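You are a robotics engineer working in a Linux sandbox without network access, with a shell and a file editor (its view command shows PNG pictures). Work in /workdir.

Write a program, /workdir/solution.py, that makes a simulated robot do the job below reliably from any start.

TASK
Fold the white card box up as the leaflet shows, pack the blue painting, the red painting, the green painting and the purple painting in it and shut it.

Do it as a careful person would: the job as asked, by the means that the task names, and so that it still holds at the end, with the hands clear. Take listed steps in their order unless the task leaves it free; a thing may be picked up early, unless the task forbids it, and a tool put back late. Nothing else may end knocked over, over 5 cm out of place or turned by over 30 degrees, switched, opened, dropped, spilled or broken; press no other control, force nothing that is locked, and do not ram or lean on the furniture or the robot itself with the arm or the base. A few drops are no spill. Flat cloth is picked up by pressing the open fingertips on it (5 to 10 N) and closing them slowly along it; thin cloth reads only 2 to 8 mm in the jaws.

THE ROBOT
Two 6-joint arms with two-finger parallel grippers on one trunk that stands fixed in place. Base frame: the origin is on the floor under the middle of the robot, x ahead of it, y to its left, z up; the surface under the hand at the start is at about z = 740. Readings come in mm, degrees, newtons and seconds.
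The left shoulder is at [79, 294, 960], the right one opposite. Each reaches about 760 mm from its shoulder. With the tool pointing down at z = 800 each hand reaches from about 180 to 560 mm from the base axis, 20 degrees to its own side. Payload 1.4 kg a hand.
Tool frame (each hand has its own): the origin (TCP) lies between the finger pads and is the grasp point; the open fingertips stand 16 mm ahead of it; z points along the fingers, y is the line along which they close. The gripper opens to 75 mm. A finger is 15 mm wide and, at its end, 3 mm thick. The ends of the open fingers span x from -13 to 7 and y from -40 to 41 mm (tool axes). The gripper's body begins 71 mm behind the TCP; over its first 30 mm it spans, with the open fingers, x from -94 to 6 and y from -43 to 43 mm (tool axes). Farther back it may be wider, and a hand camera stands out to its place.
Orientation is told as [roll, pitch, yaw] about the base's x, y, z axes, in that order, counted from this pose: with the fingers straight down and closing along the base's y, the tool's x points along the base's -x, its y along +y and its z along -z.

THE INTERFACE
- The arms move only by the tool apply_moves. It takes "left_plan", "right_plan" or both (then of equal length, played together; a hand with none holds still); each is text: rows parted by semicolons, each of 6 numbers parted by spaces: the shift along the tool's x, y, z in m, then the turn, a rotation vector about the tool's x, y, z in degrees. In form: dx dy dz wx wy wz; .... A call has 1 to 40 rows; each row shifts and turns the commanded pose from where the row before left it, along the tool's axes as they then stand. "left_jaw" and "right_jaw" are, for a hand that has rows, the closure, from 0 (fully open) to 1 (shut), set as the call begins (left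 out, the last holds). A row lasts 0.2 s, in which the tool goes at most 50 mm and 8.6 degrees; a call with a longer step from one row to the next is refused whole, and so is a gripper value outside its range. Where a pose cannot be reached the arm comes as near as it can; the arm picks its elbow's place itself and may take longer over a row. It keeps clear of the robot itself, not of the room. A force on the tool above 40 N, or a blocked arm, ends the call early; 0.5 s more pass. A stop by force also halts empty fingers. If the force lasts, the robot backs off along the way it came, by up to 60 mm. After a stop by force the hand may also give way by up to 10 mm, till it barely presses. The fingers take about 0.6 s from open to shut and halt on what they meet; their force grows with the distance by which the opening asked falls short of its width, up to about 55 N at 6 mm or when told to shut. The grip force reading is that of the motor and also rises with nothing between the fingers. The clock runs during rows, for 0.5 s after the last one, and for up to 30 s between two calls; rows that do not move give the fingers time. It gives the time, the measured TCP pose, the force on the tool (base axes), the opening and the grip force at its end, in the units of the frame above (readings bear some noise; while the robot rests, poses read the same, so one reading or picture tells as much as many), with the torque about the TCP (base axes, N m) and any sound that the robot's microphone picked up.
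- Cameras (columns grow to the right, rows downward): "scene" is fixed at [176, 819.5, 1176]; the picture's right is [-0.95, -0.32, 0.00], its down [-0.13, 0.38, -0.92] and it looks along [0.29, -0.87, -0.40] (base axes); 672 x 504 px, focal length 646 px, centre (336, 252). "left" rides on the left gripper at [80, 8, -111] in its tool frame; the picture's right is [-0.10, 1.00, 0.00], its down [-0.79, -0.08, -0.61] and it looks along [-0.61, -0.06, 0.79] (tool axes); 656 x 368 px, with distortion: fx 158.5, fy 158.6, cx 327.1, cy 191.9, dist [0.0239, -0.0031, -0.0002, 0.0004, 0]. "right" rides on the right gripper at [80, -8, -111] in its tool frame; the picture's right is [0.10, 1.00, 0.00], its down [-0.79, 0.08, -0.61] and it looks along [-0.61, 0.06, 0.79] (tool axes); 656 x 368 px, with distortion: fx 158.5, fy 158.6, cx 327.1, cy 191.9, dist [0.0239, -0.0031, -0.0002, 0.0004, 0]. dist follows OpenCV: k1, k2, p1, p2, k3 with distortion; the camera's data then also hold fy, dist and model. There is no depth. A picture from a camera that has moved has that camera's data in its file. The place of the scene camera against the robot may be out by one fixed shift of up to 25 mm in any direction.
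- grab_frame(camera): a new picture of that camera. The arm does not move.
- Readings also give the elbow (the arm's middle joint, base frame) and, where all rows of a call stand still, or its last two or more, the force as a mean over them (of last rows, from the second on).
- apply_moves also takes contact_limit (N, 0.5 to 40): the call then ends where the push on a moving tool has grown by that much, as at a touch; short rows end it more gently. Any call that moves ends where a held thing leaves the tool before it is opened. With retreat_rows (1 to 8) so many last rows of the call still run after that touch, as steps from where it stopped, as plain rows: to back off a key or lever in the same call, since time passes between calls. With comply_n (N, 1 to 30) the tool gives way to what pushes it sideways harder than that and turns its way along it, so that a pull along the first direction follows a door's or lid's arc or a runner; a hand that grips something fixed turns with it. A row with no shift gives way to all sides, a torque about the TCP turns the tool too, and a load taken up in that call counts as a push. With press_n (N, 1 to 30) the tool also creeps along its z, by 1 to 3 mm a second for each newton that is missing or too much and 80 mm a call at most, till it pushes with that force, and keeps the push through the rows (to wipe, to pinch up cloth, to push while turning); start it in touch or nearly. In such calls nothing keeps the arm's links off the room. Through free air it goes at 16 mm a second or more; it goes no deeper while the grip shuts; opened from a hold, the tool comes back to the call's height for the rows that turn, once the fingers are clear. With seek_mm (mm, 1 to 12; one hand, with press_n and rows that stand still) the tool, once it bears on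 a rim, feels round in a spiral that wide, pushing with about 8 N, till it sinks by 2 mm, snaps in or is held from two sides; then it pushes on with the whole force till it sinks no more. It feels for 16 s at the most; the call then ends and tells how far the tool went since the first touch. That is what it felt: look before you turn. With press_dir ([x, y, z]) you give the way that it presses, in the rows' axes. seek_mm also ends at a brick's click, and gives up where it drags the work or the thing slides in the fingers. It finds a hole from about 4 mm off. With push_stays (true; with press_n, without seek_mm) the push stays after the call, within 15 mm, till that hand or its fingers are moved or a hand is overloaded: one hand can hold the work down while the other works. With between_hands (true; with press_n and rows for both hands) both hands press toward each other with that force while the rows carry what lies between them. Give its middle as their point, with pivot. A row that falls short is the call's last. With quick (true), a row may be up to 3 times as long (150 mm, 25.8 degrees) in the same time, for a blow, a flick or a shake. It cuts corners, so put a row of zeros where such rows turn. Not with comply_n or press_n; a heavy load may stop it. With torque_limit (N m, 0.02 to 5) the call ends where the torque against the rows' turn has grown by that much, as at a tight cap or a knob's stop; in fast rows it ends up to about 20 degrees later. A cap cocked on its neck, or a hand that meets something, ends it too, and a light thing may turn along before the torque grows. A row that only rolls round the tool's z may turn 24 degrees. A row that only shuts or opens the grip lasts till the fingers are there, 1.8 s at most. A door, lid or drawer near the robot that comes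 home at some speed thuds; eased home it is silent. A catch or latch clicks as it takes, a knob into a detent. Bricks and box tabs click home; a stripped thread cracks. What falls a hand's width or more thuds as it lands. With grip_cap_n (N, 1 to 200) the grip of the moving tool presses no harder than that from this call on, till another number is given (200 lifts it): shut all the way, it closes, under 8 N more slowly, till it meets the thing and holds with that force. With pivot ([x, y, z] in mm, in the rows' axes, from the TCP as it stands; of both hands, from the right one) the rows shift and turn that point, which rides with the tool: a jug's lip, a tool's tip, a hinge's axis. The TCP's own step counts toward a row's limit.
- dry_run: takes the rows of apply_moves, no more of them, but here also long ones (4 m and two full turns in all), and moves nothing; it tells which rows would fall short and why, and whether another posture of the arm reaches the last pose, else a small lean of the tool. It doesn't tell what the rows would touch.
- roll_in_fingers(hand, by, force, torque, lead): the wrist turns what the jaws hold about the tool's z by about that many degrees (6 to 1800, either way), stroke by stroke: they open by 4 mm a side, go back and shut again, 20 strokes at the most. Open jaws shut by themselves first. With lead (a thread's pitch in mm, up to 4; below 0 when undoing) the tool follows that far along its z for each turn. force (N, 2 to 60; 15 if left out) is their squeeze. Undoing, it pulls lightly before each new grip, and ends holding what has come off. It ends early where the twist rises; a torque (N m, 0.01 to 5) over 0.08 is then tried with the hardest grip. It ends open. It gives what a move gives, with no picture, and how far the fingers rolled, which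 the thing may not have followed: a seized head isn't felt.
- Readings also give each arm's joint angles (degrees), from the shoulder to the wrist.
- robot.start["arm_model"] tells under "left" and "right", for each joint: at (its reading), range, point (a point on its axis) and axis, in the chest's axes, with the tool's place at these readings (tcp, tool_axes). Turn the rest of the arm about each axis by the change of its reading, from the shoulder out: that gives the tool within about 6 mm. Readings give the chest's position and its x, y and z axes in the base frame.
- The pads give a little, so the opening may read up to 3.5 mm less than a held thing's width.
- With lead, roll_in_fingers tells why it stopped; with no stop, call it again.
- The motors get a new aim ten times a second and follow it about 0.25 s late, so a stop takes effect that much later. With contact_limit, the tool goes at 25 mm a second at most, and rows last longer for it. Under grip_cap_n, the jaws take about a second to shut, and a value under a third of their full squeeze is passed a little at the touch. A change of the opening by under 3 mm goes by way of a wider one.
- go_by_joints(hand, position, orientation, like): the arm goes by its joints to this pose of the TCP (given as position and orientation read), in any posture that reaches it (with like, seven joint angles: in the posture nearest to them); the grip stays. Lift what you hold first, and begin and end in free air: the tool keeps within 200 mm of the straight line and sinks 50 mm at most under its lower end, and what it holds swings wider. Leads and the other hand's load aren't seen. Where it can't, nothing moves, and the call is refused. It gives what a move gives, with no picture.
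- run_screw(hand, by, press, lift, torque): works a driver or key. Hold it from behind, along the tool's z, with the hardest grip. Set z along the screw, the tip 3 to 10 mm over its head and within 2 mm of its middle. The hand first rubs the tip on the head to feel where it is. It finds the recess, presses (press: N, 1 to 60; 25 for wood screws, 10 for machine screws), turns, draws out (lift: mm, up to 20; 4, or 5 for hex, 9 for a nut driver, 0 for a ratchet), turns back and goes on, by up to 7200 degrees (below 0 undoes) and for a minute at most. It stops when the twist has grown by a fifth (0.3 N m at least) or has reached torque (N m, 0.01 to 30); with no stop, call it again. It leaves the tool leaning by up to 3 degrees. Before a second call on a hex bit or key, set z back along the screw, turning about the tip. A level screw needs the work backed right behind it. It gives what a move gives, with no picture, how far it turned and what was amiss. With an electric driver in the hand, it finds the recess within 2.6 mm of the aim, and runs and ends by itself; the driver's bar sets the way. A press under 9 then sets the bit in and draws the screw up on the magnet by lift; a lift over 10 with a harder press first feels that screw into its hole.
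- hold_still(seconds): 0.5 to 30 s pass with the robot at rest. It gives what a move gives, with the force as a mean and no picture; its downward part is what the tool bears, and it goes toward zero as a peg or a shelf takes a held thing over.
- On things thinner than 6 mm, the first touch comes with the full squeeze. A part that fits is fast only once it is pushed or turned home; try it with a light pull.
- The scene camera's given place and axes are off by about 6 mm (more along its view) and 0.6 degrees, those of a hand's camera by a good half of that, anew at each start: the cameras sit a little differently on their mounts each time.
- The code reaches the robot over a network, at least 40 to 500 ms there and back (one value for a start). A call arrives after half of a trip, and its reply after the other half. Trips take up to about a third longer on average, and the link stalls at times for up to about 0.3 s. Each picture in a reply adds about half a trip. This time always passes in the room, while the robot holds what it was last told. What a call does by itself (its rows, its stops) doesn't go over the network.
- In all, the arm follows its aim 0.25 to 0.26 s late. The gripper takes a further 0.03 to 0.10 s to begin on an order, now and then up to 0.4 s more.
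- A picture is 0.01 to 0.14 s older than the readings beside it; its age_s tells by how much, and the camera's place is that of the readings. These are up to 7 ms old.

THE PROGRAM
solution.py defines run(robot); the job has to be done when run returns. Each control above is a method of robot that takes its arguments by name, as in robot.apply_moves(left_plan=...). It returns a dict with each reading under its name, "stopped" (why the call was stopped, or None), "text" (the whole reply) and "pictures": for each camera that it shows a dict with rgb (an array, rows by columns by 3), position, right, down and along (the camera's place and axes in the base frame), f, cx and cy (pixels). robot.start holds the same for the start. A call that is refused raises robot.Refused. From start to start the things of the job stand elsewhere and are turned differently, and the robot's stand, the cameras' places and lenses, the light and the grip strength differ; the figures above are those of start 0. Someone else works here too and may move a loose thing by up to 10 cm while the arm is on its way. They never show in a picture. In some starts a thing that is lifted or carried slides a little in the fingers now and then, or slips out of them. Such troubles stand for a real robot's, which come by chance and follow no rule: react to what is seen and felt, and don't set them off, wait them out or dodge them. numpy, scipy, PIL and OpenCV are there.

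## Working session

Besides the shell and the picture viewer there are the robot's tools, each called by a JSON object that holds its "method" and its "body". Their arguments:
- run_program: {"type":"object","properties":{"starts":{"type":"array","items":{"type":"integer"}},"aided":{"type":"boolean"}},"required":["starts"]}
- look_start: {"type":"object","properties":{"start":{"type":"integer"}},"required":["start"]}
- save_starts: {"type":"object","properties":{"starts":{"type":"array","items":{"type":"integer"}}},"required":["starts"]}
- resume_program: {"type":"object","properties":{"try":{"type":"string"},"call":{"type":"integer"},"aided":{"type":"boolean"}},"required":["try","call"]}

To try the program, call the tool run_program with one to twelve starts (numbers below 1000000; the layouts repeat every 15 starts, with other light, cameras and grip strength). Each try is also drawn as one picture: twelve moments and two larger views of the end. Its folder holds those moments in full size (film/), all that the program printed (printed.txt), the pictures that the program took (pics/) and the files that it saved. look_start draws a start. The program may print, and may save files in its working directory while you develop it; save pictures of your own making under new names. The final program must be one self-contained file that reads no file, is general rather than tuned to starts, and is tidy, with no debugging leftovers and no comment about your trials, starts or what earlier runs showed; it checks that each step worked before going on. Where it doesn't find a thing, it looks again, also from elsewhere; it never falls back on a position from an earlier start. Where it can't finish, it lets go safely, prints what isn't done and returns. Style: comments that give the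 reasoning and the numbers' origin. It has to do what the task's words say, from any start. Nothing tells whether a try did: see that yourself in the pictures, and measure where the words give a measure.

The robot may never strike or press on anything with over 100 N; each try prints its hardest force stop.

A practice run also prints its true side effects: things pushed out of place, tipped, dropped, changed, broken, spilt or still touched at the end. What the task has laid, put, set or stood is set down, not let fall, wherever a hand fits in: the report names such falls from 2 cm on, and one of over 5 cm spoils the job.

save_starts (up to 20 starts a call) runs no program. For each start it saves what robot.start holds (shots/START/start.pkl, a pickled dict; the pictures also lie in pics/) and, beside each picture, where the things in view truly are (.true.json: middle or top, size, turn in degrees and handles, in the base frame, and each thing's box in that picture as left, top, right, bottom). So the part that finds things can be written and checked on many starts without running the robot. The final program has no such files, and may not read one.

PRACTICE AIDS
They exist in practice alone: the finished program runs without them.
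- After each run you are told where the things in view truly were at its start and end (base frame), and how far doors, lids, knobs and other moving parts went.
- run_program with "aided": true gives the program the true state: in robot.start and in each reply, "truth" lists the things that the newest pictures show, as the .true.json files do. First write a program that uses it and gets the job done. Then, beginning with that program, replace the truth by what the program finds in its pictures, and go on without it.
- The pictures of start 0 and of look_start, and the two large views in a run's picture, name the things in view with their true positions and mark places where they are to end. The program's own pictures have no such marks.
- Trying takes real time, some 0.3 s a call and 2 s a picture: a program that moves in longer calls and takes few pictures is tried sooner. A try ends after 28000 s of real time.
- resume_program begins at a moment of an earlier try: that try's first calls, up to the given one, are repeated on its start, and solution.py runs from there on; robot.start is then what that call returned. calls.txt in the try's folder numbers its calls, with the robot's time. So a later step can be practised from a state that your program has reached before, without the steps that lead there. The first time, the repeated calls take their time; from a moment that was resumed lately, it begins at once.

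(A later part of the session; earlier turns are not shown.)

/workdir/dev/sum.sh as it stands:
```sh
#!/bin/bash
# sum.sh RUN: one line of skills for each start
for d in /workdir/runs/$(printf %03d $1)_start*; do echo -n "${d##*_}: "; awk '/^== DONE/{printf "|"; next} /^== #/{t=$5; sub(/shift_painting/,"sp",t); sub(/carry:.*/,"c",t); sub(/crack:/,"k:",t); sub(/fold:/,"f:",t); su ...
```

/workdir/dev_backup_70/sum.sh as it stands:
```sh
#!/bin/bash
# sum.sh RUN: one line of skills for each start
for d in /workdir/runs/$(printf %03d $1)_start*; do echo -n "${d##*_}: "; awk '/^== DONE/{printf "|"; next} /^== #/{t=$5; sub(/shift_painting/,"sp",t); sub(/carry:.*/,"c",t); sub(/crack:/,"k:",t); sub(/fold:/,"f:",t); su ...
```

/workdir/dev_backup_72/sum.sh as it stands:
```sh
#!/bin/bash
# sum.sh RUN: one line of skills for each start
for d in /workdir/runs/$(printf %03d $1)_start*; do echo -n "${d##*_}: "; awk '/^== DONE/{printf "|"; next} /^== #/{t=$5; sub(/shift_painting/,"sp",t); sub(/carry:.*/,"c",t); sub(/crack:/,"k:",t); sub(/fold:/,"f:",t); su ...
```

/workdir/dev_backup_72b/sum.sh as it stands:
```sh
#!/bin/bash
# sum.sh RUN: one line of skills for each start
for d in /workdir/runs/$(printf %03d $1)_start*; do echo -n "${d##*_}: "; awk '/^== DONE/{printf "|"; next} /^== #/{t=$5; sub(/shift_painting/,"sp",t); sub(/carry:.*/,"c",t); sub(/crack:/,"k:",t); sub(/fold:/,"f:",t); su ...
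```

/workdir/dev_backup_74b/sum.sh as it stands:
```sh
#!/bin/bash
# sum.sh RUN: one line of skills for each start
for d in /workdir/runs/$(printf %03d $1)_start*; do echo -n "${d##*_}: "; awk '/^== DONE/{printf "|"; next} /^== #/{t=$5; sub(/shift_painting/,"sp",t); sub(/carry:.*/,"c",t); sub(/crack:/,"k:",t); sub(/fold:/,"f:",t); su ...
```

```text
truly, parts that move: white card box left front ear turns from 90 (shut) to 0 (open) degrees: -0 at the start, -68.7 to 163.3 on the way, 89.5 at the end; white card box right front ear turns from 90 (shut) to 0 (open) degrees: -0 at the start, -61.5 to 163.8 on the way, 89.5 at the end; white card box left side turns from 90 (shut) to 0 (open) degrees: 0 at the start, -0.1 to 158.3 on the way, 89.3 at the end; white card box inner wall turns from 90 (shut) to 0 (open) degrees: 0 at the start, -0.1 to 109.7 on the way, 88.3 at the end; white card box wall top turns from 90 (shut) to 0 (open) degrees: -0 at the start, -0.3 to 98.4 on the way, 90.8 at the end; white card box front wall turns from 90 (shut) to 0 (open) degrees: -0 at the start, -1.5 to 90.7 on the way, 89.3 at the end; white card box right side turns from 90 (shut) to 0 (open) degrees: 0 at the start, 0 to 156.3 on the way, 89.2 at the end; white card box left back ear turns from 90 (shut) to 0 (open) degrees: 0 at the start, -68.7 to 166 on the way, 89.5 at the end
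Trying again, as the card slipped off the fingertip.
The box is folded, packed and shut.

start 54: the program ran to its end; ended at 1068 s after 550 calls; force stops 0; side effects: none; picture: runs/075_start54/film.png
truly, at the start (base frame, mm): white card box middle [470.0, -21.0, 741.0], turned -124.0 degrees; blue painting middle [395.0, 325.0, 748.0], turned -26.0 degrees; white card box inside top [471.0, -22.0, 743.0], turned -124.0 degrees; red painting middle [350.0, -296.0, 748.0], turned -84.0 degrees; green painting middle [451.0, 218.0, 748.0], turned 0.0 degrees; purple painting middle [579.0, -347.0, 748.0], turned -142.0 degrees; white card box inner wall middle [354.0, 58.0, 741.0], turned to 0.0 degrees (shut 90.0, open 0.0); white card box wall top middle [374.0, 44.0, 741.0], turned to -0.0 degrees (shut 90.0, open 0.0); white card box front wall middle [395.0, 30.0, 741.0], turned to -0.0 degrees (shut 90.0, open 0.0); white card box right side middle [406.0, -114.0, 741.0], turned to 0.0 degrees (shut 90.0, open 0.0); white card box right front ear middle [330.0, -62.0, 741.0], turned to -0.0 degrees (shut 90.0, open 0.0); white card box right back ear middle [481.0, -165.0, 741.0], turned to 0.0 degrees (shut 90.0, open 0.0); white card box left front ear middle [457.0, 125.0, 741.0], turned to -0.0 degrees (shut 90.0, open 0.0); white card box right lid wing middle [559.0, -207.0, 741.0], turned to 0.0 degrees (shut 90.0, open 0.0); white card box left side middle [534.0, 73.0, 741.0], turned to 0.0 degrees (shut 90.0, open 0.0); white card box back wall middle [545.0, -72.0, 741.0], turned to -0.0 degrees (shut 90.0, open 0.0)
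truly, at the end (base frame, mm): white card box middle [427.0, -178.0, 741.0], turned 17.0 degrees; blue painting middle [337.0, 347.0, 748.0], turned 0.0 degrees; white card box inside top [426.0, -176.0, 743.0], turned 17.0 degrees; red painting middle [342.0, -341.0, 748.0], turned 1.0 degrees; green painting middle [444.0, 349.0, 748.0], turned 0.0 degrees; purple painting middle [443.0, -343.0, 748.0], turned 180.0 degrees; white card box wall top middle [447.0, -241.0, 785.0], turned to 85.5 degrees (shut 90.0, open 0.0); white card box inner wall middle [446.0, -237.0, 764.0], turned to 93.5 degrees (shut 90.0, open 0.0); white card box front wall middle [448.0, -244.0, 763.0], turned to 89.3 degrees (shut 90.0, open 0.0); white card box lid middle [389.0, -57.0, 828.0], turned to 27.6 degrees (shut 90.0, open 0.0); white card box lid flap middle [384.0, -41.0, 903.0], turned to 49.0 degrees (shut 90.0, open 0.0); white card box left front ear middle [385.0, -260.0, 764.0], turned to 89.5 degrees (shut 90.0, open 0.0); white card box right side middle [515.0, -150.0, 763.0], turned to 88.8 degrees (shut 90.0, open 0.0); white card box left side middle [339.0, -205.0, 763.0], turned to 88.8 degrees (shut 90.0, open 0.0); white card box right back ear middle [472.0, -95.0, 763.0], turned to 89.3 degrees (shut 90.0, open 0.0); white card box back wall middle [401.0, -96.0, 755.0], turned to 39.8 degrees (shut 90.0, open 0.0)
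truly, parts that move: white card box inner wall turns from 90 (shut) to 0 (open) degrees: 0 at the start, -0.2 to 110.2 on the way, 93.5 at the end; white card box wall top turns from 90 (shut) to 0 (open) degrees: -0 at the start, -0.5 to 98 on the way, 85.5 at the end; white card box front wall turns from 90 (shut) to 0 (open) degrees: -0 at the start, -2.5 to 91.1 on the way, 89.3 at the end; white card box right side turns from 90 (shut) to 0 (open) degrees: 0 at the start, -0.1 to 148.6 on the way, 88.8 at the end; white card box right front ear turns from 90 (shut) to 0 (open) degrees: -0 at the start, -34.6 to 163.1 on the way, 89.5 at the end; white card box right back ear turns from 90 (shut) to 0 (open) degrees: 0 at the start, -34.5 to 165.3 on the way, 89.3 at the end; white card box left front ear turns from 90 (shut) to 0 (open) degrees: -0 at the start, -29.2 to 163.2 on the way, 89.5 at the end; white card box right lid wing turns from 90 (shut) to 0 (open) degrees: 0 at the start, -0.1 to 172 on the way, 97.1 at the end

start 57: the program ran to its end; ended at 1398 s after 734 calls; force stops 0; side effects: none; picture: runs/075_start57/film.png
truly, at the start (base frame, mm): white card box middle [409.0, -47.0, 741.0], turned -87.0 degrees; blue painting middle [384.0, 156.0, 748.0], turned -102.0 degrees; white card box inside top [411.0, -47.0, 743.0], turned -87.0 degrees; red painting middle [397.0, -256.0, 748.0], turned -43.0 degrees; green painting middle [569.0, 176.0, 748.0], turned 149.0 degrees; purple painting middle [515.0, -259.0, 748.0], turned -26.0 degrees; white card box right front ear middle [322.0, -165.0, 741.0], turned to -0.0 degrees (shut 90.0, open 0.0); gold roller middle [376.0, 529.0, 761.0], turned 37.0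 degrees; white card box right side middle [415.0, -160.0, 741.0], turned to 0.0 degrees (shut 90.0, open 0.0); silver roller middle [441.0, 540.0, 761.0], turned 8.0 degrees; white card box front wall middle [318.0, -52.0, 741.0], turned to -0.0 degrees (shut 90.0, open 0.0); white card box wall top middle [293.0, -53.0, 741.0], turned to -0.0 degrees (shut 90.0, open 0.0); white card box inner wall middle [269.0, -54.0, 741.0], turned to 0.0 degrees (shut 90.0, open 0.0); roller rest middle [446.0, 540.0, 746.0], turned -90.0 degrees; white card box right back ear middle [505.0, -155.0, 741.0], turned to 0.0 degrees (shut 90.0, open 0.0); hand wheel middle [514.0, 540.0, 769.0], turned 180.0 degrees
truly, at the end (base frame, mm): white card box middle [419.0, -50.0, 741.0], turned -1.0 degrees; white card box inside top [419.0, -48.0, 743.0], turned -1.0 degrees; gold roller middle [376.0, 529.0, 761.0], turned 37.0 degrees; silver roller middle [441.0, 540.0, 761.0], turned 8.0 degrees; roller rest middle [446.0, 540.0, 746.0], turned -90.0 degrees; yellow divider middle [373.0, -625.0, 785.0], turned -90.0 degrees; red divider middle [415.0, -625.0, 785.0], turned -90.0 degrees; hand wheel middle [514.0, 540.0, 769.0], turned 180.0 degrees; white card box left front ear middle [353.0, -114.0, 763.0], turned to 89.5 degrees (shut 90.0, open 0.0); blue divider middle [455.0, -625.0, 785.0], turned -90.0 degrees; white card box wall top middle [417.0, -116.0, 785.0], turned to 90.3 degrees (shut 90.0, open 0.0); white card box front wall middle [417.0, -119.0, 763.0], turned to 89.3 degrees (shut 90.0, open 0.0); white card box inner wall middle [417.0, -112.0, 763.0], turned to 88.8 degrees (shut 90.0, open 0.0); divider rack middle [456.0, -625.0, 751.0], turned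 -90.0 degrees; red divider middle [497.0, -625.0, 785.0], turned -90.0 degrees; yellow divider middle [539.0, -625.0, 785.0], turned -90.0 degrees
truly, parts that move: white card box right front ear turns from 90 (shut) to 0 (open) degrees: -0 at the start, -36.5 to 163.3 on the way, 89.5 at the end; white card box right side turns from 90 (shut) to 0 (open) degrees: 0 at the start, -0.1 to 149 on the way, 89.1 at the end; white card box front wall turns from 90 (shut) to 0 (open) degrees: -0 at the start, -1.3 to 90.9 on the way, 89.3 at the end; white card box wall top turns from 90 (shut) to 0 (open) degrees: -0 at the start, -0.6 to 98.5 on the way, 90.3 at the end; white card box inner wall turns from 90 (shut) to 0 (open) degrees: 0 at the start, -0.3 to 109.3 on the way, 88.8 at the end; white card box right back ear turns from 90 (shut) to 0 (open) degrees: 0 at the start, -36.5 to 165.1 on the way, 89.3 at the end; white card box left side turns from 90 (shut) to 0 (open) degrees: 0 at the start, 0 to 149.1 on the way, 89.1 at the end; white card box back wall turns from 90 (shut) to 0 (open) degrees: -0 at the start, -2.7 to 90.6 on the way, 87.3 at the end
Trying again, as the purple painting is not in the fingers.
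Trying again, as INJECTED.
The box is folded, packed and shut.

start 58: the program ran to its end; ended at 1230 s after 669 calls; force stops 0; side effects: none; picture: runs/075_start58/film.png
truly, at the start (base frame, mm): white card box middle [405.0, -11.0, 741.0], turned -105.0 degrees; blue painting middle [413.0, 195.0, 748.0], turned -118.0 degrees; white card box inside top [407.0, -11.0, 743.0], turned -105.0 degrees; red painting middle [397.0, -276.0, 748.0], turned 41.0 degrees; green painting middle [638.0, 208.0, 748.0], turned 61.0 degrees; purple painting middle [588.0, -276.0, 748.0], turned 140.0 degrees; white card box right side middle [376.0, -120.0, 741.0], turned to 0.0 degrees (shut 90.0, open 0.0); white card box right front ear middle [287.0, -96.0, 741.0], turned to -0.0 degrees (shut 90.0, open 0.0); white card box right back ear middle [463.0, -143.0, 741.0], turned to 0.0 degrees (shut 90.0, open 0.0); gold roller middle [326.0, 529.0, 761.0], turned 37.0 degrees; silver roller middle [391.0, 540.0, 761.0], turned 8.0 degrees; white card box front wall middle [318.0, 12.0, 741.0], turned to -0.0 degrees (shut 90.0, open 0.0); white card box right lid wing middle [552.0, -157.0, 741.0], turned to 0.0 degrees (shut 90.0, open 0.0); white card box wall top middle [294.0, 19.0, 741.0], turned to -0.0 degrees (shut 90.0, open 0.0); white card box back wall middle [493.0, -34.0, 741.0], turned to -0.0 degrees (shut 90.0, open 0.0); roller rest middle [396.0, 540.0, 746.0], turned -90.0 degrees
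truly, at the end (base frame, mm): white card box middle [406.0, -47.0, 741.0], turned -2.0 degrees; white card box inside top [406.0, -46.0, 743.0], turned -2.0 degrees; gold roller middle [326.0, 529.0, 761.0], turned 37.0 degrees; silver roller middle [391.0, 540.0, 761.0], turned 8.0 degrees; roller rest middle [396.0, 540.0, 746.0], turned -90.0 degrees; yellow divider middle [323.0, -625.0, 785.0], turned -90.0 degrees; hand wheel middle [464.0, 540.0, 769.0], turned 180.0 degrees; red divider middle [365.0, -625.0, 785.0], turned -90.0 degrees; blue divider middle [405.0, -625.0, 785.0], turned -90.0 degrees; red divider middle [447.0, -625.0, 785.0], turned -90.0 degrees; divider rack middle [406.0, -625.0, 751.0], turned -90.0 degrees; white card box left front ear middle [340.0, -111.0, 763.0], turned to 89.5 degrees (shut 90.0, open 0.0); white card box wall top middle [405.0, -113.0, 784.0], turned to 91.5 degrees (shut 90.0, open 0.0); white card box front wall middle [405.0, -117.0, 763.0], turned to 89.3 degrees (shut 90.0, open 0.0); white card box inner wall middle [405.0, -110.0, 763.0], turned to 87.8 degrees (shut 90.0, open 0.0); yellow divider middle [489.0, -625.0, 785.0], turned -90.0 degrees
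truly, parts that move: white card box right side turns from 90 (shut) to 0 (open) degrees: 0 at the start, -0.1 to 148.6 on the way, 89.2 at the end; white card box right front ear turns from 90 (shut) to 0 (open) degrees: -0 at the start, -34.6 to 162.8 on the way, 89.5 at the end; white card box right back ear turns from 90 (shut) to 0 (open) degrees: 0 at the start, -34.5 to 167 on the way, 90 at the end; white card box front wall turns from 90 (shut) to 0 (open) degrees: -0 at the start, -2.4 to 90.9 on the way, 89.3 at the end; white card box right lid wing turns from 90 (shut) to 0 (open) degrees: 0 at the start, -0.1 to 172 on the way, 97 at the end; white card box wall top turns from 90 (shut) to 0 (open) degrees: -0 at the start, -0.8 to 98.9 on the way, 91.5 at the end; white card box back wall turns from 90 (shut) to 0 (open) degrees: -0 at the start, -1.6 to 90.6 on the way, 87.7 at the end; white card box left side turns from 90 (shut) to 0 (open) degrees: 0 at the start, 0 to 150.4 on the way, 89.6 at the end
The box is folded, packed and shut.

start 59: the program ran to its end; ended at 1234 s after 705 calls; force stops 1, the hardest at 40 N; side effects: none; picture: runs/075_start59/film.png
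truly, at the start (base frame, mm): white card box middle [401.0, 11.0, 741.0], turned -97.0 degrees; blue painting middle [395.0, 281.0, 748.0], turned -84.0 degrees; white card box inside top [403.0, 11.0, 743.0], turned -97.0 degrees; red painting middle [284.0, -218.0, 748.0], turned -170.0 degrees; green painting middle [282.0, 236.0, 748.0], turned 124.0 degrees; purple painting middle [444.0, -189.0, 748.0], turned -126.0 degrees; white card box right front ear middle [295.0, -89.0, 741.0], turned to -0.0 degrees (shut 90.0, open 0.0); white card box left front ear middle [324.0, 135.0, 741.0], turned to -0.0 degrees (shut 90.0, open 0.0); white card box right side middle [387.0, -101.0, 741.0], turned to 0.0 degrees (shut 90.0, open 0.0); white card box wall top middle [287.0, 26.0, 741.0], turned to -0.0 degrees (shut 90.0, open 0.0); white card box left side middle [416.0, 123.0, 741.0], turned to 0.0 degrees (shut 90.0, open 0.0); white card box inner wall middle [263.0, 29.0, 741.0], turned to 0.0 degrees (shut 90.0, open 0.0); white card box front wall middle [311.0, 23.0, 741.0], turned to -0.0 degrees (shut 90.0, open 0.0); white card box right back ear middle [476.0, -113.0, 741.0], turned to 0.0 degrees (shut 90.0, open 0.0); white card box left back ear middle [506.0, 111.0, 741.0], turned to 0.0 degrees (shut 90.0, open 0.0); white card box back wall middle [491.0, -1.0, 741.0], turned to -0.0 degrees (shut 90.0, open 0.0)
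truly, at the end (base frame, mm): white card box middle [404.0, -42.0, 741.0], turned 0.0 degrees; white card box inside top [404.0, -41.0, 743.0], turned 0.0 degrees; yellow divider middle [323.0, -575.0, 785.0], turned -90.0 degrees; red divider middle [365.0, -575.0, 785.0], turned -90.0 degrees; gold roller middle [326.0, 579.0, 761.0], turned 37.0 degrees; blue divider middle [405.0, -575.0, 785.0], turned -90.0 degrees; silver roller middle [391.0, 590.0, 761.0], turned 8.0 degrees; red divider middle [447.0, -575.0, 785.0], turned -90.0 degrees; divider rack middle [406.0, -575.0, 751.0], turned -90.0 degrees; roller rest middle [396.0, 590.0, 746.0], turned -90.0 degrees; yellow divider middle [489.0, -575.0, 785.0], turned -90.0 degrees; white card box left front ear middle [340.0, -108.0, 763.0], turned to 89.5 degrees (shut 90.0, open 0.0); hand wheel middle [464.0, 590.0, 769.0], turned 180.0 degrees; white card box wall top middle [404.0, -108.0, 785.0], turned to 89.9 degrees (shut 90.0, open 0.0); white card box front wall middle [404.0, -112.0, 763.0], turned to 89.3 degrees (shut 90.0, open 0.0); white card box inner wall middle [404.0, -105.0, 763.0], turned to 89.2 degrees (shut 90.0, open 0.0)
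truly, parts that move: white card box right front ear turns from 90 (shut) to 0 (open) degrees: -0 at the start, -47.6 to 163.1 on the way, 89.5 at the end; white card box left front ear turns from 90 (shut) to 0 (open) degrees: -0 at the start, -41.2 to 162.9 on the way, 89.5 at the end; white card box right side turns from 90 (shut) to 0 (open) degrees: 0 at the start, 0 to 152.1 on the way, 89 at the end; white card box wall top turns from 90 (shut) to 0 (open) degrees: -0 at the start, -0.6 to 98.7 on the way, 89.9 at the end; white card box left side turns from 90 (shut) to 0 (open) degrees: 0 at the start, -0.1 to 150.5 on the way, 89.1 at the end; white card box inner wall turns from 90 (shut) to 0 (open) degrees: 0 at the start, -0.3 to 108.9 on the way, 89.2 at the end; white card box front wall turns from 90 (shut) to 0 (open) degrees: -0 at the start, -2.1 to 90.9 on the way, 89.3 at the end; white card box right back ear turns from 90 (shut) to 0 (open) degrees: 0 at the start, -47.6 to 166.2 on the way, 89.4 at the end
Trying again, as stopped in row 4 (right hand): the force on the tool passed its limit at 40 N (the readings are from after the stop); the commanded pose is now the measured one.
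Trying again, as stopped in row 10 (left hand): the held thing left the tool; the commanded pose is now the measured one.
The box is folded, packed and shut.

start 60: the program ran to its end; ended at 1435 s after 642 calls; force stops 0; side effects: none; picture: runs/075_start60/film.png
truly, at the start (base frame, mm): white card box middle [398.0, 3.0, 741.0], turned -119.0 degrees; blue painting middle [256.0, 295.0, 748.0], turned 66.0 degrees; white card box inside top [400.0, 2.0, 743.0], turned -119.0 degrees; red painting middle [271.0, -252.0, 748.0], turned 109.0 degrees; green painting middle [384.0, 279.0, 748.0], turned -129.0 degrees; purple painting middle [421.0, -230.0, 748.0], turned -145.0 degrees; white card box left front ear middle [373.0, 147.0, 741.0], turned to -0.0 degrees (shut 90.0, open 0.0); white card box inner wall middle [276.0, 72.0, 741.0], turned to 0.0 degrees (shut 90.0, open 0.0); white card box wall top middle [298.0, 60.0, 741.0], turned to -0.0 degrees (shut 90.0, open 0.0); white card box front wall middle [319.0, 47.0, 741.0], turned to -0.0 degrees (shut 90.0, open 0.0); white card box right front ear middle [262.0, -50.0, 741.0], turned to -0.0 degrees (shut 90.0, open 0.0); white card box left side middle [454.0, 101.0, 741.0], turned to 0.0 degrees (shut 90.0, open 0.0); white card box right side middle [343.0, -96.0, 741.0], turned to 0.0 degrees (shut 90.0, open 0.0); white card box right back ear middle [421.0, -140.0, 741.0], turned to 0.0 degrees (shut 90.0, open 0.0); white card box left back ear middle [532.0, 57.0, 741.0], turned to 0.0 degrees (shut 90.0, open 0.0); white card box back wall middle [477.0, -42.0, 741.0], turned to -0.0 degrees (shut 90.0, open 0.0)
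truly, at the end (base frame, mm): white card box middle [411.0, -49.0, 741.0], turned -2.0 degrees; white card box inside top [411.0, -48.0, 743.0], turned -2.0 degrees; yellow divider middle [323.0, -575.0, 785.0], turned -90.0 degrees; red divider middle [365.0, -575.0, 785.0], turned -90.0 degrees; blue divider middle [405.0, -575.0, 785.0], turned -90.0 degrees; gold roller middle [326.0, 579.0, 761.0], turned 37.0 degrees; red divider middle [447.0, -575.0, 785.0], turned -90.0 degrees; divider rack middle [406.0, -575.0, 751.0], turned -90.0 degrees; silver roller middle [391.0, 590.0, 761.0], turned 8.0 degrees; roller rest middle [396.0, 590.0, 746.0], turned -90.0 degrees; yellow divider middle [489.0, -575.0, 785.0], turned -90.0 degrees; hand wheel middle [464.0, 590.0, 769.0], turned 180.0 degrees; white card box left front ear middle [345.0, -113.0, 763.0], turned to 89.5 degrees (shut 90.0, open 0.0); white card box wall top middle [409.0, -115.0, 785.0], turned to 83.4 degrees (shut 90.0, open 0.0); white card box front wall middle [409.0, -119.0, 763.0], turned to 89.3 degrees (shut 90.0, open 0.0); white card box inner wall middle [409.0, -112.0, 764.0], turned to 95.6 degrees (shut 90.0, open 0.0)
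truly, parts that move: white card box left front ear turns from 90 (shut) to 0 (open) degrees: -0 at the start, -27.4 to 162.8 on the way, 89.5 at the end; white card box inner wall turns from 90 (shut) to 0 (open) degrees: 0 at the start, -0.1 to 109.8 on the way, 95.6 at the end; white card box wall top turns from 90 (shut) to 0 (open) degrees: -0 at the start, -0.6 to 98.8 on the way, 83.4 at the end; white card box front wall turns from 90 (shut) to 0 (open) degrees: -0 at the start, -2 to 90.9 on the way, 89.3 at the end; white card box right front ear turns from 90 (shut) to 0 (open) degrees: -0 at the start, -48.1 to 162 on the way, 89.5 at the end; white card box left side turns from 90 (shut) to 0 (open) degrees: 0 at the start, -0.1 to 146.3 on the way, 88.7 at the end; white card box right side turns from 90 (shut) to 0 (open) degrees: 0 at the start, -0.1 to 152.2 on the way, 88.6 at the end; white card box right back ear turns from 90 (shut) to 0 (open) degrees: 0 at the start, -48 to 165.3 on the way, 89.7 at the end
The box is folded, packed and shut.

start 61: the program ran to its end; ended at 1282 s after 737 calls; force stops 0; side effects: none; picture: runs/075_start61/film.png
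truly, at the start (base frame, mm): white card box middle [468.0, 44.0, 741.0], turned -95.0 degrees; blue painting middle [317.0, 265.0, 748.0], turned 61.0 degrees; white card box inside top [469.0, 44.0, 743.0], turned -95.0 degrees; red painting middle [397.0, -142.0, 748.0], turned -30.0 degrees; green painting middle [434.0, 270.0, 748.0], turned 126.0 degrees; purple painting middle [292.0, -118.0, 748.0], turned 140.0 degrees; white card box left front ear middle [386.0, 165.0, 741.0], turned to -0.0 degrees (shut 90.0, open 0.0); yellow divider middle [373.0, -525.0, 785.0], turned -90.0 degrees; white card box inner wall middle [328.0, 57.0, 741.0], turned to 0.0 degrees (shut 90.0, open 0.0); red divider middle [415.0, -525.0, 785.0], turned -90.0 degrees; white card box left side middle [478.0, 157.0, 741.0], turned to 0.0 degrees (shut 90.0, open 0.0); white card box wall top middle [352.0, 55.0, 741.0], turned to -0.0 degrees (shut 90.0, open 0.0); white card box front wall middle [377.0, 53.0, 741.0], turned to -0.0 degrees (shut 90.0, open 0.0); blue divider middle [455.0, -525.0, 785.0], turned -90.0 degrees; divider rack middle [456.0, -525.0, 751.0], turned -90.0 degrees; red divider middle [497.0, -525.0, 785.0], turned -90.0 degrees
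truly, at the end (base frame, mm): white card box middle [404.0, -59.0, 741.0], turned 0.0 degrees; white card box inside top [404.0, -57.0, 743.0], turned 0.0 degrees; yellow divider middle [373.0, -525.0, 785.0], turned -90.0 degrees; red divider middle [415.0, -525.0, 785.0], turned -90.0 degrees; blue divider middle [455.0, -525.0, 785.0], turned -90.0 degrees; divider rack middle [456.0, -525.0, 751.0], turned -90.0 degrees; red divider middle [497.0, -525.0, 785.0], turned -90.0 degrees; white card box left front ear middle [339.0, -125.0, 763.0], turned to 89.5 degrees (shut 90.0, open 0.0); white card box wall top middle [404.0, -125.0, 785.0], turned to 89.2 degrees (shut 90.0, open 0.0); yellow divider middle [539.0, -525.0, 785.0], turned -90.0 degrees; gold roller middle [376.0, 629.0, 761.0], turned 37.0 degrees; white card box front wall middle [404.0, -128.0, 763.0], turned to 89.3 degrees (shut 90.0, open 0.0); white card box inner wall middle [404.0, -121.0, 763.0], turned to 89.8 degrees (shut 90.0, open 0.0); silver roller middle [441.0, 640.0, 761.0], turned 8.0 degrees; roller rest middle [446.0, 640.0, 746.0], turned -90.0 degrees; white card box left side middle [312.0, -58.0, 763.0], turned to 89.8 degrees (shut 90.0, open 0.0)
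truly, parts that move: white card box left front ear turns from 90 (shut) to 0 (open) degrees: -0 at the start, -32.2 to 162.8 on the way, 89.5 at the end; white card box inner wall turns from 90 (shut) to 0 (open) degrees: 0 at the start, -0.2 to 110.5 on the way, 89.8 at the end; white card box left side turns from 90 (shut) to 0 (open) degrees: 0 at the start, 0 to 148.1 on the way, 89.8 at the end; white card box wall top turns from 90 (shut) to 0 (open) degrees: -0 at the start, -0.6 to 96.9 on the way, 89.2 at the end; white card box front wall turns from 90 (shut) to 0 (open) degrees: -0 at the start, -3.4 to 91.1 on the way, 89.3 at the end; white card box back wall turns from 90 (shut) to 0 (open) degrees: -0 at the start, -2.8 to 90.6 on the way, 87.3 at the end; white card box right side turns from 90 (shut) to 0 (open) degrees: 0 at the start, 0 to 148 on the way, 89.1 at the end; white card box left back ear turns from 90 (shut) to 0 (open) degrees: 0 at the start, -32.2 to 165.6 on the way, 89.3 at the end
Trying again, as the green painting is not in the fingers.
Trying again, as the card slipped off the fingertip.
The box is folded, packed and shut.

start 62: the program ran to its end; ended at 1232 s after 649 calls; force stops 0; side effects: none; picture: runs/075_start62/film.png
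truly, at the start (base frame, mm): white card box middle [390.0, -61.0, 741.0], turned -87.0 degrees; blue painting middle [284.0, 289.0, 748.0], turned -51.0 degrees; white card box inside top [391.0, -61.0, 743.0], turned -87.0 degrees; red painting middle [556.0, -216.0, 748.0], turned -18.0 degrees; green painting middle [424.0, 185.0, 748.0], turned -72.0 degrees; purple painting middle [401.0, -311.0, 748.0], turned -20.0 degrees; white card box left front ear middle [291.0, 46.0, 741.0], turned to -0.0 degrees (shut 90.0, open 0.0); white card box left side middle [383.0, 52.0, 741.0], turned to 0.0 degrees (shut 90.0, open 0.0); yellow divider middle [323.0, -625.0, 785.0], turned -90.0 degrees; red divider middle [365.0, -625.0, 785.0], turned -90.0 degrees; white card box left back ear middle [473.0, 57.0, 741.0], turned to 0.0 degrees (shut 90.0, open 0.0); blue divider middle [405.0, -625.0, 785.0], turned -90.0 degrees; white card box front wall middle [299.0, -66.0, 741.0], turned to -0.0 degrees (shut 90.0, open 0.0); white card box wall top middle [274.0, -68.0, 741.0], turned to -0.0 degrees (shut 90.0, open 0.0); white card box inner wall middle [250.0, -69.0, 741.0], turned to 0.0 degrees (shut 90.0, open 0.0); red divider middle [447.0, -625.0, 785.0], turned -90.0 degrees
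truly, at the end (base frame, mm): gold roller middle [326.0, 529.0, 761.0], turned 37.0 degrees; silver roller middle [391.0, 540.0, 761.0], turned 8.0 degrees; roller rest middle [396.0, 540.0, 746.0], turned -90.0 degrees; hand wheel middle [464.0, 540.0, 769.0], turned 180.0 degrees; yellow divider middle [323.0, -625.0, 785.0], turned -90.0 degrees; red divider middle [365.0, -625.0, 785.0], turned -90.0 degrees; blue divider middle [405.0, -625.0, 785.0], turned -90.0 degrees; red divider middle [447.0, -625.0, 785.0], turned -90.0 degrees; divider rack middle [406.0, -625.0, 751.0], turned -90.0 degrees; white card box wall top middle [413.0, -109.0, 785.0], turned to 86.2 degrees (shut 90.0, open 0.0); white card box front wall middle [413.0, -113.0, 763.0], turned to 89.3 degrees (shut 90.0, open 0.0); yellow divider middle [489.0, -625.0, 785.0], turned -90.0 degrees; white card box inner wall middle [413.0, -105.0, 764.0], turned to 92.8 degrees (shut 90.0, open 0.0); white card box left side middle [323.0, -41.0, 763.0], turned to 89.7 degrees (shut 90.0, open 0.0); white card box left lid wing middle [330.0, -36.0, 765.0], turned to 95.7 degrees (shut 90.0, open 0.0); white card box lid middle [415.0, -36.0, 781.0], turned to 95.6 degrees (shut 90.0, open 0.0)
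truly, parts that move: white card box left front ear turns from 90 (shut) to 0 (open) degrees: -0 at the start, -45.2 to 163.1 on the way, 89.5 at the end; white card box left side turns from 90 (shut) to 0 (open) degrees: 0 at the start, 0 to 151.4 on the way, 89.7 at the end; white card box left back ear turns from 90 (shut) to 0 (open) degrees: 0 at the start, -45.1 to 165.8 on the way, 89.6 at the end; white card box front wall turns from 90 (shut) to 0 (open) degrees: -0 at the start, -1.9 to 90.9 on the way, 89.3 at the end; white card box wall top turns from 90 (shut) to 0 (open) degrees: -0 at the start, -0.9 to 98.4 on the way, 86.2 at the end; white card box inner wall turns from 90 (shut) to 0 (open) degrees: 0 at the start, -0.5 to 109.6 on the way, 92.8 at the end; white card box right front ear turns from 90 (shut) to 0 (open) degrees: -0 at the start, -30.7 to 162.5 on the way, 89.5 at the end; white card box right side turns from 90 (shut) to 0 (open) degrees: 0 at the start, -0.1 to 147.6 on the way, 89.7 at the end
The box is folded, packed and shut.

start 63: the program ran to its end; ended at 1378 s after 722 calls; force stops 1, the hardest at 40 N; side effects: none; picture: runs/075_start63/film.png
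truly, at the start (base frame, mm): white card box middle [447.0, 105.0, 741.0], turned -101.0 degrees; blue painting middle [394.0, 340.0, 748.0], turned -95.0 degrees; white card box inside top [449.0, 105.0, 743.0], turned -101.0 degrees; red painting middle [424.0, -153.0, 748.0], turned 87.0 degrees; green painting middle [486.0, 383.0, 748.0], turned 168.0 degrees; purple painting middle [565.0, -125.0, 748.0], turned -82.0 degrees; white card box left front ear middle [377.0, 233.0, 741.0], turned to -0.0 degrees (shut 90.0, open 0.0); yellow divider middle [373.0, -475.0, 785.0], turned -90.0 degrees; red divider middle [415.0, -475.0, 785.0], turned -90.0 degrees; white card box left side middle [468.0, 216.0, 741.0], turned to 0.0 degrees (shut 90.0, open 0.0); white card box front wall middle [358.0, 122.0, 741.0], turned to -0.0 degrees (shut 90.0, open 0.0); white card box wall top middle [333.0, 127.0, 741.0], turned to -0.0 degrees (shut 90.0, open 0.0); white card box inner wall middle [309.0, 131.0, 741.0], turned to 0.0 degrees (shut 90.0, open 0.0); blue divider middle [455.0, -475.0, 785.0], turned -90.0 degrees; divider rack middle [456.0, -475.0, 751.0], turned -90.0 degrees; red divider middle [497.0, -475.0, 785.0], turned -90.0 degrees
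truly, at the end (base frame, mm): white card box middle [395.0, -44.0, 741.0], turned -1.0 degrees; white card box inside top [395.0, -43.0, 743.0], turned -1.0 degrees; yellow divider middle [373.0, -475.0, 785.0], turned -90.0 degrees; red divider middle [415.0, -475.0, 785.0], turned -90.0 degrees; blue divider middle [455.0, -475.0, 785.0], turned -90.0 degrees; divider rack middle [456.0, -475.0, 751.0], turned -90.0 degrees; red divider middle [497.0, -475.0, 785.0], turned -90.0 degrees; yellow divider middle [539.0, -475.0, 785.0], turned -90.0 degrees; white card box left front ear middle [329.0, -109.0, 763.0], turned to 89.5 degrees (shut 90.0, open 0.0); white card box wall top middle [394.0, -111.0, 785.0], turned to 84.8 degrees (shut 90.0, open 0.0); white card box front wall middle [393.0, -114.0, 763.0], turned to 89.3 degrees (shut 90.0, open 0.0); white card box inner wall middle [394.0, -107.0, 764.0], turned to 94.2 degrees (shut 90.0, open 0.0); gold roller middle [376.0, 679.0, 761.0], turned 37.0 degrees; white card box left side middle [303.0, -43.0, 763.0], turned to 89.6 degrees (shut 90.0, open 0.0); white card box left lid wing middle [311.0, -39.0, 765.0], turned to 101.6 degrees (shut 90.0, open 0.0); silver roller middle [441.0, 690.0, 761.0], turned 8.0 degrees
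truly, parts that move: white card box left front ear turns from 90 (shut) to 0 (open) degrees: -0 at the start, -45.7 to 163.5 on the way, 89.5 at the end; white card box left side turns from 90 (shut) to 0 (open) degrees: 0 at the start, 0 to 151.7 on the way, 89.6 at the end; white card box front wall turns from 90 (shut) to 0 (open) degrees: -0 at the start, -2.7 to 90.7 on the way, 89.3 at the end; white card box wall top turns from 90 (shut) to 0 (open) degrees: -0 at the start, -0.8 to 98.5 on the way, 84.8 at the end; white card box inner wall turns from 90 (shut) to 0 (open) degrees: 0 at the start, -0.4 to 110 on the way, 94.2 at the end; white card box back wall turns from 90 (shut) to 0 (open) degrees: -0 at the start, -1.6 to 90.7 on the way, 88.3 at the end; white card box right side turns from 90 (shut) to 0 (open) degrees: 0 at the start, 0 to 152 on the way, 88.6 at the end; white card box left back ear turns from 90 (shut) to 0 (open) degrees: 0 at the start, -45.7 to 166.1 on the way, 89.4 at the end
Trying again, as stopped in row 18 (right hand): the force on the tool passed its limit at 40 N (the readings are from after the stop); the commanded pose is now the measured one.
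The box is folded, packed and shut.

start 64: the program ran to its end; ended at 1455 s after 648 calls; force stops 0; side effects: none; picture: runs/075_start64/film.png
truly, at the start (base frame, mm): white card box middle [458.0, 54.0, 741.0], turned -105.0 degrees; blue painting middle [628.0, 266.0, 748.0], turned 165.0 degrees; white card box inside top [459.0, 53.0, 743.0], turned -105.0 degrees; red painting middle [329.0, -209.0, 748.0], turned -53.0 degrees; green painting middle [352.0, 265.0, 748.0], turned 101.0 degrees; purple painting middle [478.0, -201.0, 748.0], turned 9.0 degrees; white card box right front ear middle [339.0, -32.0, 741.0], turned to -0.0 degrees (shut 90.0, open 0.0); white card box right side middle [429.0, -56.0, 741.0], turned to 0.0 degrees (shut 90.0, open 0.0); white card box front wall middle [370.0, 77.0, 741.0], turned to -0.0 degrees (shut 90.0, open 0.0); white card box wall top middle [346.0, 83.0, 741.0], turned to -0.0 degrees (shut 90.0, open 0.0); white card box inner wall middle [322.0, 89.0, 741.0], turned to 0.0 degrees (shut 90.0, open 0.0); white card box left front ear middle [397.0, 187.0, 741.0], turned to -0.0 degrees (shut 90.0, open 0.0); white card box right back ear middle [516.0, -79.0, 741.0], turned to 0.0 degrees (shut 90.0, open 0.0); white card box left side middle [487.0, 163.0, 741.0], turned to 0.0 degrees (shut 90.0, open 0.0); white card box back wall middle [545.0, 30.0, 741.0], turned to -0.0 degrees (shut 90.0, open 0.0); white card box right lid wing middle [604.0, -92.0, 741.0], turned to 0.0 degrees (shut 90.0, open 0.0)
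truly, at the end (base frame, mm): white card box middle [408.0, -44.0, 741.0], turned -1.0 degrees; white card box inside top [408.0, -42.0, 743.0], turned -1.0 degrees; yellow divider middle [373.0, -525.0, 785.0], turned -90.0 degrees; red divider middle [415.0, -525.0, 785.0], turned -90.0 degrees; blue divider middle [455.0, -525.0, 785.0], turned -90.0 degrees; divider rack middle [456.0, -525.0, 751.0], turned -90.0 degrees; red divider middle [497.0, -525.0, 785.0], turned -90.0 degrees; gold roller middle [376.0, 629.0, 761.0], turned 37.0 degrees; yellow divider middle [539.0, -525.0, 785.0], turned -90.0 degrees; white card box left front ear middle [343.0, -109.0, 763.0], turned to 89.5 degrees (shut 90.0, open 0.0); white card box wall top middle [407.0, -110.0, 785.0], turned to 90.6 degrees (shut 90.0, open 0.0); white card box front wall middle [407.0, -113.0, 763.0], turned to 89.3 degrees (shut 90.0, open 0.0); white card box inner wall middle [407.0, -106.0, 763.0], turned to 88.6 degrees (shut 90.0, open 0.0); silver roller middle [441.0, 640.0, 761.0], turned 8.0 degrees; roller rest middle [446.0, 640.0, 746.0], turned -90.0 degrees; hand wheel middle [514.0, 640.0, 769.0], turned 180.0 degrees
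truly, parts that move: white card box right front ear turns from 90 (shut) to 0 (open) degrees: -0 at the start, -47.1 to 163.6 on the way, 89.5 at the end; white card box right side turns from 90 (shut) to 0 (open) degrees: 0 at the start, -0.1 to 152 on the way, 89.1 at the end; white card box front wall turns from 90 (shut) to 0 (open) degrees: -0 at the start, -2.3 to 91 on the way, 89.3 at the end; white card box wall top turns from 90 (shut) to 0 (open) degrees: -0 at the start, -0.6 to 98.9 on the way, 90.6 at the end; white card box inner wall turns from 90 (shut) to 0 (open) degrees: 0 at the start, -0.3 to 109.5 on the way, 88.6 at the end; white card box left front ear turns from 90 (shut) to 0 (open) degrees: -0 at the start, -27.9 to 163 on the way, 89.5 at the end; white card box right back ear turns from 90 (shut) to 0 (open) degrees: 0 at the start, -47.1 to 165.2 on the way, 89.3 at the end; white card box left side turns from 90 (shut) to 0 (open) degrees: 0 at the start, 0 to 146.8 on the way, 89.2 at the end
The box is folded, packed and shut.
```

```bash
cd /workdir/dev; ./sum.sh 75 | cut -c1-330 | grep -E "start(50|59|63|58|53)"; for s in 50 59 63; do echo "--- $s"; grep -B5 "^!! Trying again, as stopped" ../runs/075_start$s/log.txt | grep -v TEXT | cut -c1-150; done; grep -l draw_near ../runs/075_*/log.txt
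```

```text
start50: calibrate |sp:green sp:blue sp:purple sp:red |drag:435,0,90 k:sideR k:sideL f:sideR f:sideL f:sideL |c c c t:earR t:heelR c t:earL t:heelL |c heave:front c crease_roll roll_front |c c c k:wingR k:wingL f:wingR R#454 k:wingR f:wingR R#491 k:wingR f:wingR f:wingL |c heave:flap f:flap |raise_back |c MV c sp:blue sp:red sp:
start53: calibrate |sp:blue sp:red sp:purple |drag:400,0,-90 k:sideR R#102 k:sideL k:sideR f:sideR f:sideR f:sideL f:sideL |c t:earR t:heelR c t:earL t:heelL |c heave:front c crease_roll roll_front |c k:wingR k:wingL f:wingR f:wingL |c heave:flap f:flap |raise_back |c sp:blue sp:red sp:green sp:purple |c shut |!! The box is fold
start58: calibrate |sp:red sp:purple sp:green sp:blue |k:sideR k:sideL f:sideR f:sideL f:sideL |c t:earR t:heelR c t:earL t:heelL |c heave:front c crease_roll roll_front |c k:wingR k:wingL f:wingR f:wingL |c heave:flap f:flap |raise_back |c sp:blue sp:red sp:green sp:purple |c shut |!! The box is folded, packed a t1230 cpu91
start59: calibrate |sp:blue sp:green sp:red sp:purple |k:sideR k:sideL f:sideR R#133 k:sideR f:sideR f:sideL |c t:earR t:heelR c t:earL t:heelL |c heave:front c crease_roll roll_front |c c c k:wingR k:wingL f:wingR f:wingL |c heave:flap f:flap |raise_back |c sp:blue R#586 sp:blue sp:red sp:green sp:purple |c shut |!! The box is 
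start63: calibrate |sp:blue sp:red sp:purple |drag:400,0,-90 k:sideR k:sideL f:sideR f:sideL |c t:earR t:heelR c t:earL t:heelL |c heave:front c crease_roll roll_front |c c c k:wingR k:wingL f:wingR f:wingL |c heave:flap f:flap |raise_back R#541 raise_back |c sp:blue sp:red sp:green sp:purple |c shut |!! The box is folded, packe
--- 50
#451 fold:wingR l[-42 190 5] e[0 2 0] F[0 1 22] w0 
#452 fold:wingR r[119 194 12] e[0 0 -1] F[0 -3 0] w29 
#453 fold:wingR r[119 194 8] e[1 -1 -1] F[1 1 6] w29 
#454 fold:wingR r[112 195 10] e[0 0 0] F[0 0 0] w29 
!! Trying again, as stopped in row 4 (right hand): the force on the tool passed its limit at 40 N (the readings are from after the stop); the commande
--
#488 fold:wingR l[-48 189 4] e[0 0 0] F[0 0 22] w0 
#489 fold:wingR r[117 189 14] e[0 0 0] F[-1 0 1] w30 
#490 fold:wingR r[120 188 8] e[2 0 -1] F[0 -1 4] w30 
#491 fold:wingR r[109 189 9] e[0 0 0] F[0 0 0] w30 
!! Trying again, as stopped in row 4 (right hand): the force on the tool passed its limit at 40 N (the readings are from after the stop); the commande
--- 59
#130 fold:sideR l[-49 -2 7] e[-1 -3 0] F[-1 -2 24] w0 
#131 fold:sideR r[131 0 13] e[0 0 0] F[0 -1 0] w30 
#132 fold:sideR r[132 -1 9] e[2 -1 0] F[1 1 7] w30 
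#133 fold:sideR r[120 1 10] e[0 0 0] F[0 0 1] w30 
!! Trying again, as stopped in row 4 (right hand): the force on the tool passed its limit at 40 N (the readings are from after the stop); the commande
--
#583 shift_painti l[-352 -75 6] e[1 2 1] F[0 -1 1] w72 
#584 shift_painti l[-352 -76 4] e[1 0 -1] F[1 -1 0] w46 
#585 shift_painti l[-352 -75 33] e[1 2 1] F[0 0 -1] w46 blue(338 349 777 y180 t0)
#586 shift_painti l[-159 1 31] e[0 0 0] F[1 3 0] w23 blue(406 218 748 y180 t0)
!! Trying again, as stopped in row 10 (left hand): the held thing left the tool; the commanded pose is now the measured one.
--- 63
#538 raise_back r[1 -21 8] e[1 0 1] F[0 1 23] w0 
#539 raise_back l[2 284 6] e[1 0 -2] F[-1 0 1] w0 
#540 raise_back l[4 248 9] e[3 -1 2] F[-1 2 1] w0 flap=56
#541 raise_back l[-3 205 81] e[0 0 0] F[0 -1 1] w0 lid=27 flap=53 box(421 -190 744 y18 t2)
!! Trying again, as stopped in row 18 (right hand): the force on the tool passed its limit at 40 N (the readings are from after the stop); the command
```

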